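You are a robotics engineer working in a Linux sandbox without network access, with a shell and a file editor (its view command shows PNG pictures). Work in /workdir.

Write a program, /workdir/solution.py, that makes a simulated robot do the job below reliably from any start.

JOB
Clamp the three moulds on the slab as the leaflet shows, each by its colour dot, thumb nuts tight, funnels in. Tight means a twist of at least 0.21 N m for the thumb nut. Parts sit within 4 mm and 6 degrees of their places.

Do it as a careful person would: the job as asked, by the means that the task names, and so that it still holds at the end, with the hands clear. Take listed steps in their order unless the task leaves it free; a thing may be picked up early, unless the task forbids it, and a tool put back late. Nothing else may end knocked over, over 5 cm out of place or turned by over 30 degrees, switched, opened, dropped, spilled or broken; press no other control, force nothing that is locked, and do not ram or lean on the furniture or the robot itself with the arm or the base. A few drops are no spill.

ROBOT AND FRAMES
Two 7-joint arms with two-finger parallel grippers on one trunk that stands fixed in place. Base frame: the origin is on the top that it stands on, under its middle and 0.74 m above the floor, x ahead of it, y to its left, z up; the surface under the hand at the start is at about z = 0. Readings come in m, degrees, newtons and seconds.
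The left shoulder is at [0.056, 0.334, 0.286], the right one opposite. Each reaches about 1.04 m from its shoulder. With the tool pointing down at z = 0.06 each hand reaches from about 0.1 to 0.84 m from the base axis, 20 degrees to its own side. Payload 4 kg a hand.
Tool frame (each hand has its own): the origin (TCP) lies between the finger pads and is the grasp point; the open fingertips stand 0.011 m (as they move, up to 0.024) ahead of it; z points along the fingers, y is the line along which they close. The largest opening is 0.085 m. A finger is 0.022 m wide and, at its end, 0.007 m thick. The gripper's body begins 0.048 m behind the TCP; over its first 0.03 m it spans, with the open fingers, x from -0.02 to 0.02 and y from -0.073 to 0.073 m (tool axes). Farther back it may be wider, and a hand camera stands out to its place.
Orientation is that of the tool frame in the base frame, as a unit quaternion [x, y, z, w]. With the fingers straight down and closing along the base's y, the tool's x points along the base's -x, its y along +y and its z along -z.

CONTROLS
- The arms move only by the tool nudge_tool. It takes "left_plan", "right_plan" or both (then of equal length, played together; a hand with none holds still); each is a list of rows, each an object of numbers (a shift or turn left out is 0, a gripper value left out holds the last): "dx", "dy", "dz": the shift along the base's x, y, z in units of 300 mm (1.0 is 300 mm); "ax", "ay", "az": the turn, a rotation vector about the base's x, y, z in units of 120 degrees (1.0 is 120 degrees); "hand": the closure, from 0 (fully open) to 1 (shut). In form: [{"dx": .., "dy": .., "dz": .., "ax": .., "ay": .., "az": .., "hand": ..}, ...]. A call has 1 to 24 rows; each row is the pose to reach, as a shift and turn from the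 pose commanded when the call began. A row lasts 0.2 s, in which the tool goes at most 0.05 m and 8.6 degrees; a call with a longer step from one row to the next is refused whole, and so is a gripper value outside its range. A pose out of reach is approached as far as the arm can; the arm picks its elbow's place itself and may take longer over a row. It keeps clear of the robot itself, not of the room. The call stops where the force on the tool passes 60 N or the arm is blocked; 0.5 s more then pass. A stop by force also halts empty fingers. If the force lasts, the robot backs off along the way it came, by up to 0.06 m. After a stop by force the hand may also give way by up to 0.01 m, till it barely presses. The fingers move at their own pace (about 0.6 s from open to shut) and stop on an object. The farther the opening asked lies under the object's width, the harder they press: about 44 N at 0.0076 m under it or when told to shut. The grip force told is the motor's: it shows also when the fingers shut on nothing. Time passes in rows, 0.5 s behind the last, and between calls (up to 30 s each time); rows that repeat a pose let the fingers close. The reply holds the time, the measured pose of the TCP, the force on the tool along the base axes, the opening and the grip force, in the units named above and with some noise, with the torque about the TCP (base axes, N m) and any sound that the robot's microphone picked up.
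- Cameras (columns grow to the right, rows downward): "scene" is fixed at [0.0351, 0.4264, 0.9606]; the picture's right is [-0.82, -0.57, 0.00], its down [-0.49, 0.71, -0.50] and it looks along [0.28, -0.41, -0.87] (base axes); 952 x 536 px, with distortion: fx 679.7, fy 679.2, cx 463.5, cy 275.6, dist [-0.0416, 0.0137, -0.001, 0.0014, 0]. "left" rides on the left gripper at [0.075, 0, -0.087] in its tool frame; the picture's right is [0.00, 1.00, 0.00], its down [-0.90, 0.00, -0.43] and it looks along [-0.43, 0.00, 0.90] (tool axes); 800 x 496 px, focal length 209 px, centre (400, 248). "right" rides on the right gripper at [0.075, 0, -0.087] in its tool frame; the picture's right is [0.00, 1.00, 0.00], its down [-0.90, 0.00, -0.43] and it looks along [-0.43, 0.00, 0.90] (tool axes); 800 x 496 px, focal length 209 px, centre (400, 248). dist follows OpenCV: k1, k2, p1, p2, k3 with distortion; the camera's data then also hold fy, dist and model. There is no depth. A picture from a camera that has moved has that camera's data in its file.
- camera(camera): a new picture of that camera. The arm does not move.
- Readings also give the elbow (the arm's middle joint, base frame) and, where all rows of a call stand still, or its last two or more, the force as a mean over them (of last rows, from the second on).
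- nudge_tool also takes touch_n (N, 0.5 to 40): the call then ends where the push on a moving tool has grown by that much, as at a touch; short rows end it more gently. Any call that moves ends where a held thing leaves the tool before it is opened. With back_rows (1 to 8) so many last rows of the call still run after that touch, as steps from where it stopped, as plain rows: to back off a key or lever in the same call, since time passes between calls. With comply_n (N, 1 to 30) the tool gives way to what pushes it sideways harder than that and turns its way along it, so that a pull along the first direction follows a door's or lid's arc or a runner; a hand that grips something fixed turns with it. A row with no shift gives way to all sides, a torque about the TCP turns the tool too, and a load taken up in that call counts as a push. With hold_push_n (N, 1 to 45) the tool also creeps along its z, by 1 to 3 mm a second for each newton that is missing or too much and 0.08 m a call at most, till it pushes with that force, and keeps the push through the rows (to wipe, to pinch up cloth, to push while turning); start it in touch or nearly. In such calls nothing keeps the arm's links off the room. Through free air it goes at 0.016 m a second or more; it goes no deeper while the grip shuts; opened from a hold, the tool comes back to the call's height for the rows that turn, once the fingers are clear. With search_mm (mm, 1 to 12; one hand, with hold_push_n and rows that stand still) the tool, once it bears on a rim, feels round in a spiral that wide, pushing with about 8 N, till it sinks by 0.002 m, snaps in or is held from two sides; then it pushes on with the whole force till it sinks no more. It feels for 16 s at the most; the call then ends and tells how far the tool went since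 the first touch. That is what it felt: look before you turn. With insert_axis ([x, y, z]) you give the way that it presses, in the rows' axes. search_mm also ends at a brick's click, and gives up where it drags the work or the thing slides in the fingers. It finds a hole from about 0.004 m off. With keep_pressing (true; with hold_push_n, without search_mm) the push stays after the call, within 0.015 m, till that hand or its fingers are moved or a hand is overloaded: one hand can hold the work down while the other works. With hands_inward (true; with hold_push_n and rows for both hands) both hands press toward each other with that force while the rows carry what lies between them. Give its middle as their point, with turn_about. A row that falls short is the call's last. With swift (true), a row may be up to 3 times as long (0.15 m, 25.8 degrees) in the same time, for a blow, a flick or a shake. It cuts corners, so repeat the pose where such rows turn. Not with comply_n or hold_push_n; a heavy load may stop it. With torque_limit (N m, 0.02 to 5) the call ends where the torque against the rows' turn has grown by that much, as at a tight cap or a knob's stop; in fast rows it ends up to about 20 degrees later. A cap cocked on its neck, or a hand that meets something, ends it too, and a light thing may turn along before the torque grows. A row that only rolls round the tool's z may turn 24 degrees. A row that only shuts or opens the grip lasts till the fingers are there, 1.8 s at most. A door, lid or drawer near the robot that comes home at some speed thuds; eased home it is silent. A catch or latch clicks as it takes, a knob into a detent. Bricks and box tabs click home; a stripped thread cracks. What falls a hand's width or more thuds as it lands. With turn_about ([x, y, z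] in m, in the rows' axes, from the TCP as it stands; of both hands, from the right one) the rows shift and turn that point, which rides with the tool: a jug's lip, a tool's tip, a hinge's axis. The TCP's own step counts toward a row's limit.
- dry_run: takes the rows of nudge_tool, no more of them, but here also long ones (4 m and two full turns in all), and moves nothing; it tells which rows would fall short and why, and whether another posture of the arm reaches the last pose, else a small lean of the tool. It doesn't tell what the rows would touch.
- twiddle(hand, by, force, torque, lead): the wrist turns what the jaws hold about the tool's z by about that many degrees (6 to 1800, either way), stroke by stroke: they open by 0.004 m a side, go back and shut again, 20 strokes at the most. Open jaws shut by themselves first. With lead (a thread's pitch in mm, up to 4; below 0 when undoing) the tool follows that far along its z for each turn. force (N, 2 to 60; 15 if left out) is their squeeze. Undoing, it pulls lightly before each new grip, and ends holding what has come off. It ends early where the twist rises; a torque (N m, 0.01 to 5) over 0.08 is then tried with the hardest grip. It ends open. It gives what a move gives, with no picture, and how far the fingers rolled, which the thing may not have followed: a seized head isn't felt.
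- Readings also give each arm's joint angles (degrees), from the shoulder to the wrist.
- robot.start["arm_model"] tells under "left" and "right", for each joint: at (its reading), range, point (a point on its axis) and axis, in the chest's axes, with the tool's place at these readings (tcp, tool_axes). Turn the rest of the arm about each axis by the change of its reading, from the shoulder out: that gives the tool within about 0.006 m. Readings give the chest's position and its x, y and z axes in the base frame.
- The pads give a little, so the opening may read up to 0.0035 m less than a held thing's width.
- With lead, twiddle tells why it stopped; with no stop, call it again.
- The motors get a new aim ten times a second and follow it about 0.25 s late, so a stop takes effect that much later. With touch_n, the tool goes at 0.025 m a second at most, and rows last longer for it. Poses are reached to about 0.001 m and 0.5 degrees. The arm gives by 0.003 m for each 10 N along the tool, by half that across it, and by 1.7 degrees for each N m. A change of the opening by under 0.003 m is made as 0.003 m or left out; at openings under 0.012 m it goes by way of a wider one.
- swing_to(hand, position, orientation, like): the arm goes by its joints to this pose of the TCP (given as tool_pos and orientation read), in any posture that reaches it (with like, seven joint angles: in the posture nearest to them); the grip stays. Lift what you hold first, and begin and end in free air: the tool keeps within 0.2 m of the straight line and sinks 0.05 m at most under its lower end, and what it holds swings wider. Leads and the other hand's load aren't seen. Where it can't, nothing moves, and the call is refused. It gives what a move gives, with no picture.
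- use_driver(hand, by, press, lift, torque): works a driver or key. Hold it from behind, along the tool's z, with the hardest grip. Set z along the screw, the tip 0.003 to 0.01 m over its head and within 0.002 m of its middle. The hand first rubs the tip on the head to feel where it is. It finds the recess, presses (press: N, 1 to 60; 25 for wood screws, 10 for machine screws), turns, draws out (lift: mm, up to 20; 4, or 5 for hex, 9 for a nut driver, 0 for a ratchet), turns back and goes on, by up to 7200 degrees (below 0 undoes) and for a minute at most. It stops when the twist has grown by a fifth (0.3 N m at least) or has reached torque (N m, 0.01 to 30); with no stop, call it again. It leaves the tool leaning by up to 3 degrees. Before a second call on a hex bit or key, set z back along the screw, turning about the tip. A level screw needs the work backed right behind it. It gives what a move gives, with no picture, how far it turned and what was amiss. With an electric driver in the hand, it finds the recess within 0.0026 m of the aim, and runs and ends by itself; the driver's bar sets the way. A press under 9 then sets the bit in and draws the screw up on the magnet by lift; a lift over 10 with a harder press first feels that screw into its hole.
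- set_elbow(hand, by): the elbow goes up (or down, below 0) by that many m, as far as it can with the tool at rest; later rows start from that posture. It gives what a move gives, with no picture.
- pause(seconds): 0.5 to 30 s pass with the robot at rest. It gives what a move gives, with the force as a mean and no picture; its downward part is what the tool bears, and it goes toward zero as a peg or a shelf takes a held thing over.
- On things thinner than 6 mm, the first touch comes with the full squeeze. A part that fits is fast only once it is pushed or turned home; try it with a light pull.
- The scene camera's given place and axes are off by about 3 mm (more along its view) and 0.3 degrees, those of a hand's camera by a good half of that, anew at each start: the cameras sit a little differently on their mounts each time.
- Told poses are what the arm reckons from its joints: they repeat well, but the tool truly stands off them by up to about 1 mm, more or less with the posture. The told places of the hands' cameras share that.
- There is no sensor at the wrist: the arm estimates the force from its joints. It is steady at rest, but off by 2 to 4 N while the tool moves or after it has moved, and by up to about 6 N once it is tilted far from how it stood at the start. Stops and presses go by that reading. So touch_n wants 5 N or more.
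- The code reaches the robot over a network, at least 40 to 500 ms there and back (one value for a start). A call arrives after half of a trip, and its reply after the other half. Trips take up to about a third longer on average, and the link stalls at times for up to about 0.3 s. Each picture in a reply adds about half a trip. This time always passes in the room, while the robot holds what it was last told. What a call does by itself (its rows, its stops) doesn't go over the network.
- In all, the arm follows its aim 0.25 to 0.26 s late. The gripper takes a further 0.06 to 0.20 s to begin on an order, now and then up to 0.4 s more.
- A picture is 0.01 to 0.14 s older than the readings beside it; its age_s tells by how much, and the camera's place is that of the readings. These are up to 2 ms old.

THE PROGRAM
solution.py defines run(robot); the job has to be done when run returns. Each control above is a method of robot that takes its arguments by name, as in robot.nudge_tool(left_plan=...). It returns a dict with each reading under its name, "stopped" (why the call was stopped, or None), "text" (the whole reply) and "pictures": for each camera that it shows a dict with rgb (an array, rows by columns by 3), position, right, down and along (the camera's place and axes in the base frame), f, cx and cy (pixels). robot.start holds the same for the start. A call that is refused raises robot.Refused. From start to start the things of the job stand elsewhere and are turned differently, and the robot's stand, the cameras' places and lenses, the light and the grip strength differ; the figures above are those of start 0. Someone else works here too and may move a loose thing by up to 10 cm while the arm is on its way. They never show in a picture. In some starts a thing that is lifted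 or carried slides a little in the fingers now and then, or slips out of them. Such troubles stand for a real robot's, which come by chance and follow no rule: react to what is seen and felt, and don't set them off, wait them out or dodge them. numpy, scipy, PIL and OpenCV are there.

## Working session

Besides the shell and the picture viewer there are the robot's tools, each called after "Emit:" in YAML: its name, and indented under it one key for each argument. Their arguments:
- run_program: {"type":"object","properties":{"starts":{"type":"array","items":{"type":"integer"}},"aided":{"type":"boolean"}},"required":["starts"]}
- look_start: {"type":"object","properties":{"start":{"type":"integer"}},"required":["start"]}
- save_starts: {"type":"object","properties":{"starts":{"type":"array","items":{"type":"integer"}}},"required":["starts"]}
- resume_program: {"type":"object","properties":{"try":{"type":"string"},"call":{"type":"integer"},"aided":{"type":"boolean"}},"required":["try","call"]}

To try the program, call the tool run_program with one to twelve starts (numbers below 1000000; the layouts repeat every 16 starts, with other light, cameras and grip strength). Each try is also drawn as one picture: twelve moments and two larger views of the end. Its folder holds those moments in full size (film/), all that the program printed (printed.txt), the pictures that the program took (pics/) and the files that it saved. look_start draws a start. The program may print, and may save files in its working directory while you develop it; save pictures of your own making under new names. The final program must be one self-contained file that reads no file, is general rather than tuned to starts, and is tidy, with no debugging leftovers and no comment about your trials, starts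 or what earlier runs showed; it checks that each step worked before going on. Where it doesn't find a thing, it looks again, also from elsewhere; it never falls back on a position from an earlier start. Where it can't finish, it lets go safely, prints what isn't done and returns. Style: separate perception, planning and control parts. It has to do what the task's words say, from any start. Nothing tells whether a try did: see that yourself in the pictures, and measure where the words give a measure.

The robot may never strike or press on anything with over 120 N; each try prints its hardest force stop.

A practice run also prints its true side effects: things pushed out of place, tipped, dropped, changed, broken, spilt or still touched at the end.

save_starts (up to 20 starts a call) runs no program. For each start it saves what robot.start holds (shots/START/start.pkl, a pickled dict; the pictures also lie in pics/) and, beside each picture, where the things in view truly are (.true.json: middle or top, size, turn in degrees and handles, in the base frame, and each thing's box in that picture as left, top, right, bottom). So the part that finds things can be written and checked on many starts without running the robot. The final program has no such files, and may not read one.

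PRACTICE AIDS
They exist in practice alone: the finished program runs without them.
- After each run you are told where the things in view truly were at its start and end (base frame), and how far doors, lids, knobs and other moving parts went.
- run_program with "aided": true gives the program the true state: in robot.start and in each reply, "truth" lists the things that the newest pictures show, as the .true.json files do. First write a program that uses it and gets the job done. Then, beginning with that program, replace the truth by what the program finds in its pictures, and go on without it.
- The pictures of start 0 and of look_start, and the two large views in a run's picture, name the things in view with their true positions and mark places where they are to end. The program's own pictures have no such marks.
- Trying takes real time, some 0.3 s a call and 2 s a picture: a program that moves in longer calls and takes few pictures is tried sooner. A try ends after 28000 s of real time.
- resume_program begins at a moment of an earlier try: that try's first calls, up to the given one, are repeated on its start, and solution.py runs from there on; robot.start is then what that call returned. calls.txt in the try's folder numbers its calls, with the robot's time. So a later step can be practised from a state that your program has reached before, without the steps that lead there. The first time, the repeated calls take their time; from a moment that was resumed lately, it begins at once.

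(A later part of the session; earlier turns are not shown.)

View /tmp/a.png

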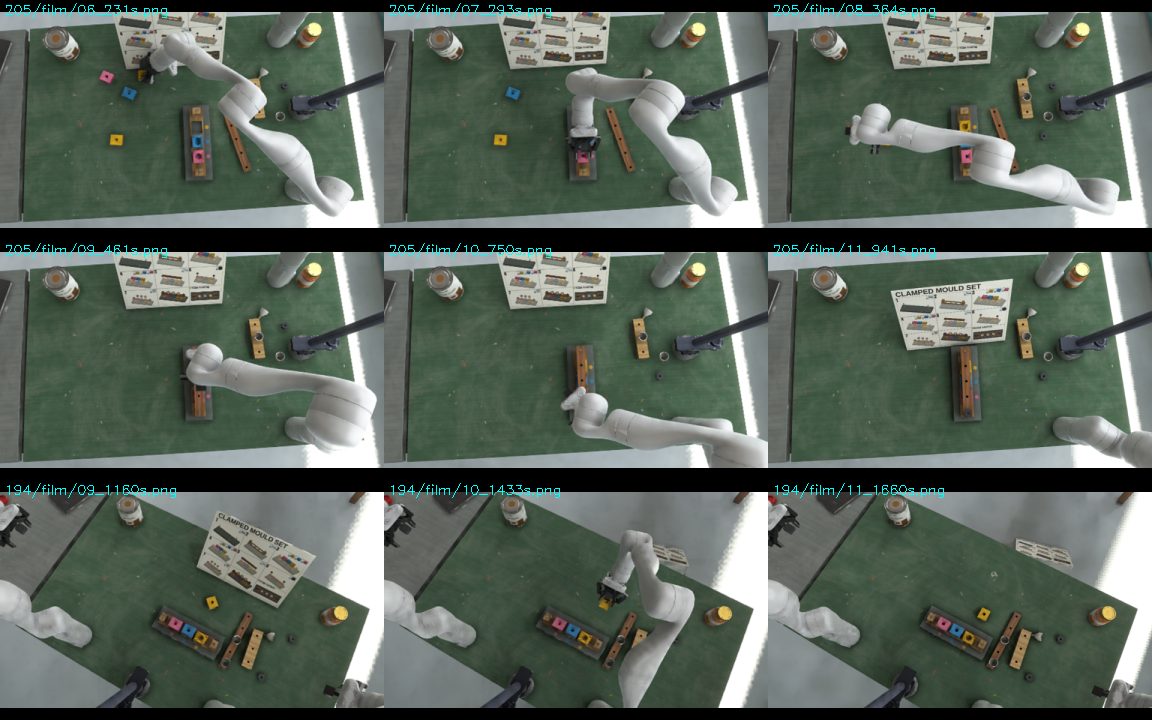

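```bash
cd /workdir; wc -l src/*.py; cat src/00_header.py src/10_geometry.py src/20_parts.py
```

```text
    14 src/00_header.py
   162 src/10_geometry.py
   321 src/20_parts.py
   202 src/30_perception.py
   309 src/35_detection.py
   132 src/36_fallen.py
   188 src/38_bench.py
   229 src/40_planning.py
   235 src/45_transfers.py
   148 src/50_control.py
   400 src/60_skills.py
   102 src/70_job.py
  2442 total
"""Clamp three moulds on the slab: frame, blocks, covers, bar, thumb nuts, funnels."""

import copy
import itertools
from contextlib import suppress
from dataclasses import dataclass, field, replace
from functools import cached_property

import cv2
import numpy as np
from scipy import ndimage
from scipy.sparse.csgraph import shortest_path
from scipy.spatial.transform import Rotation

# ============================================================================
# Geometry: poses are 4 x 4 matrices, lengths are metres, angles are degrees
# ============================================================================

X, Y, Z = np.eye(3)


def pose(position=(0, 0, 0), rotation=np.eye(3)):
    matrix = np.eye(4)
    matrix[:3, :3], matrix[:3, 3] = rotation, position
    return matrix


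def shift(x=0.0, y=0.0, z=0.0):
    return pose((x, y, z))


def turn(axis, degrees):
    return pose(rotation=Rotation.from_rotvec(np.radians(degrees) * unit(axis)).as_matrix())


def unit(vector):
    vector = np.asarray(vector, float)
    return vector / np.maximum(np.linalg.norm(vector, axis=-1, keepdims=True), 1e-12)


def inverse(matrix):
    return pose(-matrix[:3, :3].T @ matrix[:3, 3], matrix[:3, :3].T)


def apply(matrix, points):
    return np.asarray(points, float) @ matrix[:3, :3].T + matrix[:3, 3]


def twist(step):
    """The pose for six numbers: a shift and a rotation vector in radians."""
    return pose(step[:3], Rotation.from_rotvec(step[3:]).as_matrix())


def difference(start, end):
    """The shift and the rotation vector (degrees) from one pose to another, in base axes."""
    rotation = Rotation.from_matrix(end[:3, :3] @ start[:3, :3].T)
    return end[:3, 3] - start[:3, 3], rotation.as_rotvec(degrees=True)


def between(start, end, share):
    offset, rotation = difference(start, end)
    turned = Rotation.from_rotvec(share * rotation, degrees=True).as_matrix()
    return pose(start[:3, 3] + share * offset, turned @ start[:3, :3])


def distance(first, second):
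    return float(np.linalg.norm(first[:3, 3] - second[:3, 3]))


def angle(first, second):
    return float(np.degrees(np.arccos(np.clip(unit(first) @ unit(second), -1, 1))))


def yaw_of(matrix):
    return float(np.degrees(np.arctan2(matrix[1, 0], matrix[0, 0])))


def tilt_of(matrix):
    return angle(matrix[:3, 2], Z)


def along(axis, position=(0, 0, 0)):
    """A pose whose z lies on the given axis, reached from upright by the shortest turn."""
    hinge = np.cross(Z, axis)
    return pose(position) @ turn(hinge if np.linalg.norm(hinge) > 1e-9 else X, angle(Z, axis))


def turns_of(place, count):
    return [place @ turn(Z, yaw) for yaw in np.arange(count) * 360 / count]


DOWN = turn(Y, 180)


class Solid:
    """A box, or a cylinder along its z, used for hiding and for clearance."""

    def __init__(self, place, half, is_round=False):
        self.place, self.half, self.is_round = place, np.asarray(half, float), is_round

    @classmethod
    def box(cls, xs, ys, zs):
        spans = np.array([xs, ys, zs], float)
        return cls(pose(spans.mean(1)), np.abs(spans[:, 1] - spans[:, 0]) / 2)

    @classmethod
    def rod(cls, start, end, radius):
        start, end = np.array(start, float), np.array(end, float)
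        half = (radius, radius, np.linalg.norm(end - start) / 2)
        return cls(along(end - start, (start + end) / 2), half, True)

    def moved(self, matrix):
        return Solid(matrix @ self.place, self.half, self.is_round)

    def local(self, points):
        return (points - self.place[:3, 3]) @ self.place[:3, :3]

    def gap(self, points):
        """The signed distance of points from the surface."""
        local = np.abs(self.local(points))
        if self.is_round:
            over = np.stack([np.hypot(local[..., 0], local[..., 1]), local[..., 2]], -1) - self.half[1:]
        else:
            over = local - self.half
        return np.linalg.norm(np.maximum(over, 0), axis=-1) + np.minimum(over.max(-1), 0)

    def hides(self, eye, points, grow=0.0):
        """Whether the solid, grown by a margin, lies between the eye and each point."""
        start, half = self.local(eye), self.half + grow
        ray = self.local(points) - start
        ray[np.abs(ray) < 1e-9] = 1e-9
        first, second = (-half - start) / ray, (half - start) / ray
        enter, leave = np.minimum(first, second), np.maximum(first, second)
        if self.is_round:
            square = (ray[:, :2] ** 2).sum(1)
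            middle = -(ray[:, :2] @ start[:2]) / square
            reach = middle ** 2 - (start[:2] @ start[:2] - half[0] ** 2) / square
            reach = np.sign(reach) * np.sqrt(np.abs(reach))
            enter[:, :2], leave[:, :2] = (middle - reach)[:, None], (middle + reach)[:, None]
        return np.maximum(enter.max(1), 0) < np.minimum(leave.min(1), 1)

    def corners(self):
        if self.is_round:
            ring = circle(1.0, 12)[:, :2]
            points = [(x, y, z) for x, y in ring for z in (-1, 1)]
        else:
            points = list(itertools.product((-1, 1), repeat=3))
        return apply(self.place, np.array(points) * self.half)

    def surface(self, spacing):
        """Rows of a point on the surface and its outward normal, which is as long as its patch is large."""
        def cuts(half):
            count = int(np.clip(round(2 * half / spacing), 1, 24))
            return (2 * np.arange(count) + 1 - count) * half / count

        rows = []
        if self.is_round:
            (radius, _, half), ring = self.half, circle(1.0, 14)
            for z in cuts(half):
                rows.append(np.hstack([radius * ring + z * Z, ring * 4 * np.pi * radius * half / len(cuts(half)) / 14]))
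            for side, share in itertools.product((-1, 1), (0.5, 0.87)):
                rows.append(np.hstack([share * radius * ring + side * half * Z, np.tile(side * np.pi * radius ** 2 / 28 * Z, (14, 1))]))
        for axis, side in itertools.product(range(3), () if self.is_round else (-1, 1)):
            lines = [[side * half] if index == axis else cuts(half) for index, half in enumerate(self.half)]
            points = np.array(list(itertools.product(*lines)))
            area = 4 * self.half.prod() / self.half[axis] / len(points)
            rows.append(np.hstack([points, np.tile(side * area * np.eye(3)[axis], (len(points), 1))]))
        rows = np.vstack(rows)
        return np.hstack([apply(self.place, rows[:, :3]), rows[:, 3:] @ self.place[:3, :3].T])


def circle(radius, count):
    turns = np.linspace(0, 2 * np.pi, count, endpoint=False)
    return radius * np.stack([np.cos(turns), np.sin(turns), 0 * turns], 1)


# ============================================================================
# The parts and the robot's body
# ============================================================================

COLOURS = ("pink", "blue", "yellow")
SLAB_TOP, FRAME_FOOT, STUD_TOP, STUD_X = 0.0203, 0.022, 0.090, 0.122
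PITCH = 0.060  # between pockets, dots and funnel holes
STATIONS = (-PITCH, 0.0, PITCH)
DOT_Y = -0.041
RAIL, POST = 0.012, 0.046
BLOCK, PIN, COVER, BAR, HOLDER = 0.0237, 0.006, 0.022, 0.012, 0.027
BAR_TOP = FRAME_FOOT + POST + BAR
NUT, SPOUT, FUNNEL = 0.017, 0.016, 0.044
LEAFLET_BOARD = shift(y=-0.096) @ turn(X, 60)
SILHOUETTE, MARK, MOUTH = range(3)  # sorts of edge: of the body, on a face, and on a face with shade beyond it


def span(length, middle=0.0):
    return middle - length / 2, middle + length / 2


class Shape:
    """A part's rigid form: its sharp edges, its turned profiles and the solids that fill it."""

    def __init__(self, size):
        self.size = np.array(size)
        self.solids, self.profiles = [], []
        self.edges = np.zeros((0, 13))  # point, tangent, both faces' normals, sort

    def add_edge(self, points, tangents, first, second, sort=SILHOUETTE):
        columns = np.broadcast_arrays(points, tangents, first, second)
        self.edges = np.vstack([self.edges, np.column_stack([*columns, np.full(len(points), sort)])])

    def add_line(self, start, end, first, second):
        length = np.linalg.norm(end - start)
        shares = np.linspace(0.002 / length, 1 - 0.002 / length, int(np.clip(length / 0.003, 2, 50)))
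        self.add_edge(start + shares[:, None] * (end - start), unit(end - start), first, second)

    def add_box(self, xs, ys, zs, hollow=False, footless=False):
        """The edges of a block or, if hollow, of a pocket that goes right through."""
        spans = (xs, ys, zs)
        for axis, i, j in itertools.product(range(3), (0, 1), (0, 1)):
            if (hollow and axis == 2) or (footless and axis != 2 and j == 0):
                continue
            a, b = [other for other in range(3) if other != axis]
            ends = np.zeros((2, 3))
            ends[:, axis], ends[:, a], ends[:, b] = spans[axis], spans[a][i], spans[b][j]
            first = np.eye(3)[a] * (2 * i - 1) * (-1 if hollow else 1)
            self.add_line(*ends, first, np.eye(3)[b] * (2 * j - 1))

    def add_block(self, xs, ys, zs, footless=False):
        self.add_box(xs, ys, zs, footless=footless)
        self.solids.append(Solid.box(xs, ys, zs))

    def add_hole(self, centre, radius):
        ring = circle(1.0, 16)
        self.add_edge(np.array(centre) + radius * ring, np.cross(Z, ring), Z, -ring, MARK)

    @cached_property
    def surface(self):
        """Patches of the outer surface, as Solid.surface gives them."""
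        rows = np.vstack([solid.surface(0.007) for solid in self.solids])
        just_outside = rows[:, :3] + 0.0005 * unit(rows[:, 3:])
        return rows[np.min([solid.gap(just_outside) for solid in self.solids], 0) > 0]

    @cached_property
    def corners(self):
        return np.vstack([solid.corners() for solid in self.solids])

    def squeezed(self, axis, width):
        """The shape of a soft part that is pressed to a width along one of its axes."""
        scale, shape = np.where(np.arange(3) == axis, width / self.size, 1), copy.copy(self)
        shape.edges = np.hstack([self.edges[:, :3] * scale, self.edges[:, 3:]])
        shape.solids = [Solid(self.solids[0].place, self.solids[0].half * scale)] + self.solids[1:]
        return shape

    def outline(self, eye):
        """Rows of point, tangent, way out of the material and sort, as seen from the eye."""
        point, tangent, first, second, sort = np.split(self.edges, [3, 6, 9, 12], axis=1)
        view = unit(eye - point)
        facing_first, facing_second = (first * view).sum(1), (second * view).sum(1)
        shown = np.where(sort[:, 0] == SILHOUETTE, facing_first * facing_second < 0, facing_first > 0.2)
        rows = [np.hstack([point, tangent, second + first * (sort == SILHOUETTE), sort])[shown]]
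        for profile, centre in self.profiles:
            rows += [flanks(low, high, centre, eye) for low, high in zip(profile, profile[1:])]
        rows = np.vstack(rows)
        for solid in self.solids:
            rows = rows[~solid.hides(eye, rows[:, :3], -0.0003)]
        return rows


class FunnelShape(Shape):
    def outline(self, eye):
        """The outline with the shaded mouth and drain where they show; blur widens the rim and the drain."""
        rows, blur = [super().outline(eye)], 0.0055 * np.linalg.norm(eye)
        for height, radius, count, slant in ((FUNNEL, 0.0171 - np.hypot(0.001, blur), 36, 78), (0.0185, np.hypot(0.002, blur), 12, 27)):
            if angle(eye - height * Z, Z) < slant:
                ring = circle(1.0, count)
                rows.append(np.column_stack([height * Z + radius * ring, np.cross(Z, ring), -ring, np.full(count, MOUTH)]))
        return np.vstack(rows)


def flanks(low, high, centre, eye):
    """The two lines along which the eye grazes a cone, given by (radius, height) at both ends."""
    (outward, upward), offset = unit([high[1] - low[1], low[0] - high[0]]), eye - centre
    count = min(int(np.linalg.norm(high - low) / 0.002), 12)
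    if outward < 0.1 or count < 2:
        return np.zeros((0, 10))
    cosine = (low[0] - upward * (offset[2] - low[1]) / outward) / max(np.hypot(*offset[:2]), 1e-6)
    if abs(cosine) > 0.98:
        return np.zeros((0, 10))
    rows = []
    for side in (-1, 1):
        bearing = np.arctan2(offset[1], offset[0]) + side * np.arccos(cosine)
        radial = np.array([np.cos(bearing), np.sin(bearing), 0])
        start, end = (centre + radius * radial + height * Z for radius, height in (low, high))
        rest = np.r_[unit(end - start), outward * radial + upward * Z, SILHOUETTE]
        rows += [np.r_[start + share * (end - start), rest] for share in np.linspace(0.1, 0.9, count)]
    return np.array(rows)


def slab_shape():
    shape = Shape((0.310, 0.110, SLAB_TOP))
    shape.add_block(span(0.310), span(0.110), (0, SLAB_TOP))
    for x in STATIONS:
        shape.add_hole((x, DOT_Y, SLAB_TOP), 0.0079)
    for x in (-STUD_X, STUD_X):
        shape.solids.append(Solid.rod((x, 0, SLAB_TOP), (x, 0, STUD_TOP), 0.004))
    return shape


def frame_shape():
    shape = Shape((0.276, 0.054, POST))
    length, width = 0.0512, 0.0432  # of a pocket
    shape.add_box(span(0.276), span(0.0542), (0, RAIL))
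    for x in STATIONS:
        shape.add_box(span(length, x), span(width), (0, RAIL), hollow=True)
    for side in (-1, 1):
        shape.add_block(span(0.0262, side * STUD_X), span(0.0321), (RAIL, POST), footless=True)
        shape.add_hole((side * STUD_X, 0, POST), 0.0044)
        shape.solids += [
            Solid.box(span(0.276), (side * width / 2, side * 0.027), (0, RAIL)),
            Solid.box(span(PITCH - length, side * PITCH / 2), span(0.054), (0, RAIL)),
            Solid.box((side * (PITCH + length / 2), side * 0.138), span(0.054), (0, RAIL))]
    return shape


def plank_shape(length, width, height, holes=(), radius=0.0):
    shape = Shape((length, width, height))
    shape.add_block(span(length), span(width), (0, height))
    for x in holes:
        shape.add_hole((x, 0, height), radius)
    return shape


def block_shape():
    shape = plank_shape(0.0502, 0.0422, BLOCK)
    for side in (-1, 1):
        foot = np.array([side * 0.0185, side * 0.0145, BLOCK])
        shape.solids.append(Solid.rod(foot, foot + PIN * Z, 0.003))
    return shape


def nut_shape():
    shape = Shape((0.031, 0.0285, NUT))
    ring = circle(1.0, 48)
    ring *= 0.0148 + 0.0011 * np.cos(6 * np.arctan2(ring[:, 1:2], ring[:, :1]))
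    tangents = unit(np.roll(ring, -1, 0) - np.roll(ring, 1, 0))
    for height, facing in ((0.0048, -Z), (NUT, Z)):
        shape.add_edge(ring + height * Z, tangents, facing, np.cross(tangents, Z))
    shape.add_hole((0, 0, NUT), 0.0042)
    shape.solids += [Solid.rod((0, 0, 0.0048), (0, 0, NUT), 0.0137), Solid.rod((0, 0, 0), (0, 0, 0.0048), 0.008)]
    return shape


def funnel_shape():
    shape = FunnelShape((0.036, 0.036, FUNNEL))
    profile = np.array([(0.0042, 0), (0.0042, SPOUT), (0.009, SPOUT), (0.009, 0.018), (0.018, 0.032), (0.018, FUNNEL)])
    shape.profiles.append((profile, np.zeros(3)))
    for before, corner, after, count in (((0, 0), *profile[:2], 10), (*profile[1:4], 20),
                                         (*profile[3:6], 40), (*profile[4:6], (0, FUNNEL), 40)):
        ring = circle(1.0, count)
        normals = [unit((b[1] - a[1]) * ring + (a[0] - b[0]) * Z) for a, b in ((before, corner), (corner, after))]
        shape.add_edge(corner[0] * ring + corner[1] * Z, np.cross(Z, ring), *normals)
    shape.solids += [Solid.rod((0, 0, low), (0, 0, high), radius) for low, high, radius in (
        (0, SPOUT, 0.0042), (SPOUT, 0.025, 0.009), (0.025, 0.032, 0.0135), (0.032, FUNNEL, 0.018))]
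    return shape


def leaflet_shape():
    """A board that leans back on its stand; it faces the way of -y."""
    shape = Shape((0.420, 0.193, 0.265))
    corners = apply(LEAFLET_BOARD, [(-0.21, 0, 0), (0.21, 0, 0), (0.21, 0.305, 0), (-0.21, 0.305, 0)])
    for start, end in zip(corners, np.roll(corners, -1, 0)):
        shape.add_line(start, end, LEAFLET_BOARD[:3, 2], unit((start + end) / 2 - corners.mean(0)))
    shape.edges[:, -1] = MARK
    shape.solids += [Solid.box(span(0.420), (0, 0.305), (-0.006, 0)).moved(LEAFLET_BOARD),
                     Solid.box(span(0.420), span(0.193), (0, 0.004)), Solid.box(span(0.36), (-0.01, 0.03), (0, 0.14))]
    return shape


SHAPES = {
    "slab": slab_shape(),
    "frame": frame_shape(),
    "block": block_shape(),
    "cover": plank_shape(0.0501, 0.0421, COVER, (0,), 0.007),
    "bar": plank_shape(0.276, 0.0322, BAR, STATIONS + (-STUD_X, STUD_X), 0.0046),
    "holder": plank_shape(0.170, 0.0441, HOLDER, STATIONS, 0.0047),
    "nut": nut_shape(),
    "funnel": funnel_shape(),
    "leaflet": leaflet_shape(),
}


@dataclass(eq=False)
class Thing:
    """A part on the bench; the origin of its pose is the middle of its foot."""

    kind: str
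    pose: np.ndarray
    colour: str = ""
    fitted: bool = False  # it is in its place in the assembly
    pressed: Shape | None = None  # its shape while the fingers deform it
    shunned: tuple = ()  # the holds on it that have led to trouble

    @property
    def shape(self):
        return self.pressed or SHAPES[self.kind]

    @property
    def name(self):
        return f"{self.colour} {self.kind}".strip()

    @property
    def material(self):
        return self.colour or {"frame": "wood", "holder": "wood", "bar": "brown"}.get(self.kind, "grey")

    @property
    def middle(self):
        return apply(self.pose, self.shape.size[2] / 2 * Z)

    @property
    def corners(self):
        return apply(self.pose, self.shape.corners)

    def solids(self):
        return [solid.moved(self.pose) for solid in self.shape.solids]

    def bounds(self):
        return Solid(self.pose @ shift(z=self.shape.size[2] / 2), self.shape.size / 2, self.kind in ROUND)


LONG, SOFT, ROUND = ("frame", "bar"), ("block", "cover"), ("nut", "funnel")
LYING_TILT = 65.5  # of a funnel that rests on its spout and its cup
# The turns that give each part's ways to lie: upright, on a side, upside down.
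RESTS = {kind: [np.eye(4)] for kind in SHAPES}
RESTS.update(dict.fromkeys(SOFT, [np.eye(4), turn(X, 90), turn(Y, 90), turn(X, 180)]))
RESTS.update(bar=[np.eye(4), turn(X, 90)], nut=[np.eye(4), turn(Y, 90), turn(Y, 180)],
             funnel=[np.eye(4), turn(Y, LYING_TILT), turn(Y, 90), turn(Y, 180)])


def quarter_turns(place):
    """0 for a part that is about upright, 1 for one on its side and 2 for one that is upside down."""
    return round(tilt_of(place) / 90)


def resting(kind, rotation):
    """The pose of a part that is turned so and rests on the table with its middle over the origin."""
    shape = SHAPES[kind]
    place = rotation @ shift(z=-shape.size[2] / 2)
    return shift(z=-apply(place, shape.corners)[:, 2].min()) @ place


TRUNK = [Solid.rod((0, 0, 0), (0, 0, 0.055), 0.052), Solid.rod((0, 0, 0), (0, 0, 0.08), 0.04),
         Solid.box((-0.11, 0.08), span(0.065), (0.075, 0.115)), Solid.rod((0, 0, 0.1), (-0.16, 0, 0.72), 0.02),
         Solid.box((-0.19, -0.06), span(0.28), (0.72, 0.92))]
CAMERA_MOUNT = shift(0.075, 0, -0.087) @ turn(Y, -25.5) @ turn(Z, 90)
FULL_OPENING = 0.0853
FINGER_WIDTH = 0.022


def finger_reach(opening):
    """How far the fingertips stand ahead of the tool's origin; they swing on 57 mm links."""
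    return -0.0325 + np.sqrt(0.0572 ** 2 - (opening / 2 - 0.005) ** 2)


def hand_balls(opening):
    """Rows of centre and radius, in the tool frame, that cover the gripper and its camera."""
    tip, half = finger_reach(opening), opening / 2
    balls = [(0, y, -0.069, 0.022) for y in (-0.018, 0, 0.018)]
    balls += [(0, 0, z, 0.04) for z in (-0.12, -0.15, -0.19, -0.23, -0.27)]
    balls += [(0.079, 0, -0.098, 0.022), (0.05, 0, -0.113, 0.01), (-0.042, 0, -0.1, 0.024)]
    balls += [(0.058, y, -0.152, 0.024) for y in (-0.028, 0, 0.028)]
    for side in (-1, 1):
        for back, thickness in ((0.001, 0.007), (0.008, 0.010), (0.016, 0.011), (0.026, 0.011), (0.036, 0.011)):
            balls += [(x, side * (half + y), tip - back, 0.001)
                      for x in (-0.01, -0.0033, 0.0033, 0.01) for y in (0.001, thickness - 0.001)]
        knuckle = np.array([half + 0.009, tip - 0.049])
        for share in (0, 0.33, 0.67, 1):
            y, z = (1 - share) * knuckle + share * np.array([0.015, -0.075])
            balls += [(x, side * y, z, 0.011) for x in (-0.009, 0.009)]
            y, z = (1 - share) * (knuckle + [0.012, -0.003]) + share * np.array([0.064, -0.08])
            balls.append((0, side * y, z, 0.013))
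    return np.array(balls)


def hand_solids(opening):
    """The parts of the gripper that stand in its camera's view, in the tool frame."""
    tip, half = finger_reach(opening), opening / 2
    solids = [Solid.box(span(0.062), span(0.08), (-0.2, -0.065)), Solid.box(span(0.026), span(0.05), (-0.07, -0.048))]
    for side in (-1, 1):
        solids += [Solid.box(span(FINGER_WIDTH), (side * half, side * (half + 0.008)), (tip - 0.04, tip)),
                   Solid.box(span(0.016), (side * half, side * (half + 0.013)), (tip - 0.045, tip - 0.015))]
        knuckle = np.array([0, side * (half + 0.009), tip - 0.047])
        for start, end, width in ((knuckle, (0, side * 0.012, -0.08), 0.041),
                                  (knuckle + [0, side * 0.012, -0.002], (0, side * 0.066, -0.085), 0.03)):
            link = Solid.rod(start, end, 0.01)
            solids.append(Solid(link.place, (width / 2, 0.01, link.half[2] + 0.007)))
    return solids
```

```bash
cd /workdir; cat src/50_control.py
```

```text
# ============================================================================
# Control: the arms' moves, grips and pictures
# ============================================================================

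class Trouble(Exception):
    """A step did not go as planned."""


class Moved(Trouble):
    """The bench is no longer as it was last surveyed."""


class Link:
    """Passes calls to the robot and keeps its latest readings."""

    def __init__(self, robot):
        self.robot, self.readings = robot, robot.start

    def call(self, control, **arguments):
        try:
            reply = getattr(self.robot, control)(**arguments)
        except self.robot.Refused as refusal:
            raise Trouble(f"{control} was refused: {refusal}") from refusal
        if "left_tool_pos" in reply:
            self.readings = reply
        if "left the tool" in (reply.get("stopped") or ""):
            raise Trouble("the part slipped out of the fingers")
        return reply


class Arm:
    """One arm with its gripper and its camera."""

    def __init__(self, link, side):
        self.link, self.side = link, side
        start = link.robot.start
        self.chain = Chain(start["arm_model"][side], np.array(start["chest position"]))
        self.other = self.mount_error = None
        self.bias = np.zeros(3)  # of the tool's reading against the camera's told place

    def reading(self, name):
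        return self.link.readings[f"{self.side}_{name}"]

    @property
    def pose(self):
        return pose(self.reading("tool_pos") + self.bias, Rotation.from_quat(self.reading("orientation")).as_matrix())

    @property
    def joints(self):
        return np.radians(self.reading("joint angles"))

    @property
    def opening(self):
        return float(self.reading("finger_gap"))

    @staticmethod
    def row(offset=(0, 0, 0), rotation=(0, 0, 0), closure=None):
        values = np.r_[np.array(offset) / 0.3, np.array(rotation) / 120]
        row = dict(zip(("dx", "dy", "dz", "ax", "ay", "az"), map(float, values)))
        return row if closure is None else {**row, "hand": float(closure)}

    def play(self, rows, **options):
        return self.link.call("nudge_tool", **{f"{self.side}_plan": rows}, **options)

    def nudge(self, offset=(0, 0, 0), rotation=(0, 0, 0), step=0.035, **options):
        """Shift and turn the tool; returns why it stopped early, or None."""
        offset, rotation = np.array(offset, float), np.array(rotation, float)
        count = int(max(np.linalg.norm(offset) / step, np.linalg.norm(rotation) / 7)) + 1
        calls = (count - 1) // 24 + 1
        shares = np.arange(1, -(-count // calls) + 1) / -(-count // calls) / calls
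        for _ in range(calls):
            reply = self.play([self.row(share * offset, share * rotation) for share in shares], **options)
            if reply["stopped"]:
                return reply["stopped"]
        return None

    def move(self, target, step=0.035):
        """Go straight to a pose through free air."""
        stopped = self.nudge(*difference(self.pose, target), step)
        offset, rotation = difference(self.pose, target)
        if stopped or np.linalg.norm(offset) > 0.005 or np.linalg.norm(rotation) > 2:
            raise Trouble(f"the {self.side} hand did not get there ({stopped or 'out of reach'})")

    def swing(self, joints):
        """Go by the joints to a posture, in stages short enough to keep near the straight line."""
        start, end = self.joints, joints
        way = self.chain.forward(np.linspace(start, end, 21))[2][:, :3, 3]
        bow = np.linalg.norm(way - np.linspace(way[0], way[-1], 21), axis=1).max()
        if bow > 0.12 or way[:, 2].min() < min(way[0, 2], way[-1, 2]) - 0.025:
            self.swing((start + end) / 2)
            self.swing(end)
            return
        target = self.chain.tool_at(end)
        reply = self.link.call("swing_to", hand=self.side, position=target[:3, 3].tolist(), like=np.degrees(end).tolist(),
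                               orientation=Rotation.from_matrix(target[:3, :3]).as_quat().tolist())
        if reply["stopped"] or distance(self.pose, target) > 0.01:
            raise Trouble(f"the {self.side} arm did not finish its swing ({reply['stopped']})")

    def align(self, target, tolerance=0.0003):
        """Take out the small error that a move leaves."""
        for _ in range(3):
            offset, rotation = difference(self.pose, target)
            if np.linalg.norm(offset) < tolerance and np.linalg.norm(rotation) < 0.25:
                return
            self.nudge(offset, rotation)

    def creep(self, point, step, force=8):
        """Go straight to a point, or until the hand meets something; returns whether it did."""
        return bool(self.nudge(point - self.pose[:3, 3], step=step, touch_n=force))

    def lower(self, height, step):
        """Go straight down to a height, or until the hand meets something; returns whether it did."""
        return self.creep(np.r_[self.pose[:2, 3], height], step)

    def feel_in(self):
        """Let the held part bear lightly on a rim and feel round; returns whether it sank."""
        height = self.pose[2, 3]
        reply = self.play([self.row()] * 2, hold_push_n=8, search_mm=3, insert_axis=[0, 0, -1])
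        return bool(reply["stopped"]) and height - self.pose[2, 3] > 0.0015

    def screw(self, torque):
        """Turn the nut between the jaws down its stud; returns whether its twist reached the torque."""
        for _ in range(8):
            reply = self.link.call("twiddle", hand=self.side, by=1800, force=15, torque=torque, lead=1.25)
            LOG("twiddle", reply["text"][reply["text"].index("chest axes"):].split("\n", 1)[-1][:300], self.opening, self.pose[2, 3])
            if reply["stopped"]:
                return "torque asked for" in reply["stopped"]
        return False

    def settle(self):
        self.link.call("pause", seconds=1.0)

    def set_opening(self, opening):
        if abs(opening - self.opening) > 0.001:
            self.play([self.row(closure=np.clip(1 - opening / FULL_OPENING, 0, 1))] * 2)

    def look(self):
        """A view from the hand's camera."""
        picture = self.link.call("camera", camera=self.side)["pictures"][self.side]
        axes = np.column_stack([picture[name] for name in ("right", "down", "along")])
        place = pose(picture["position"], Rotation.from_matrix(axes).as_matrix())
        tool = place @ inverse(CAMERA_MOUNT)
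        self.bias = tool[:3, 3] - self.reading("tool_pos")
        blockers = [solid.moved(tool) for solid in hand_solids(self.opening)] + self.chain.blockers(self.joints)[:-1]
        blockers += self.other.chain.blockers(self.other.joints) + [Solid(s.place, s.half + 0.004, s.is_round) for s in TRUNK]
        return View(picture, place if self.mount_error is None else place @ self.mount_error, tool, blockers)
```

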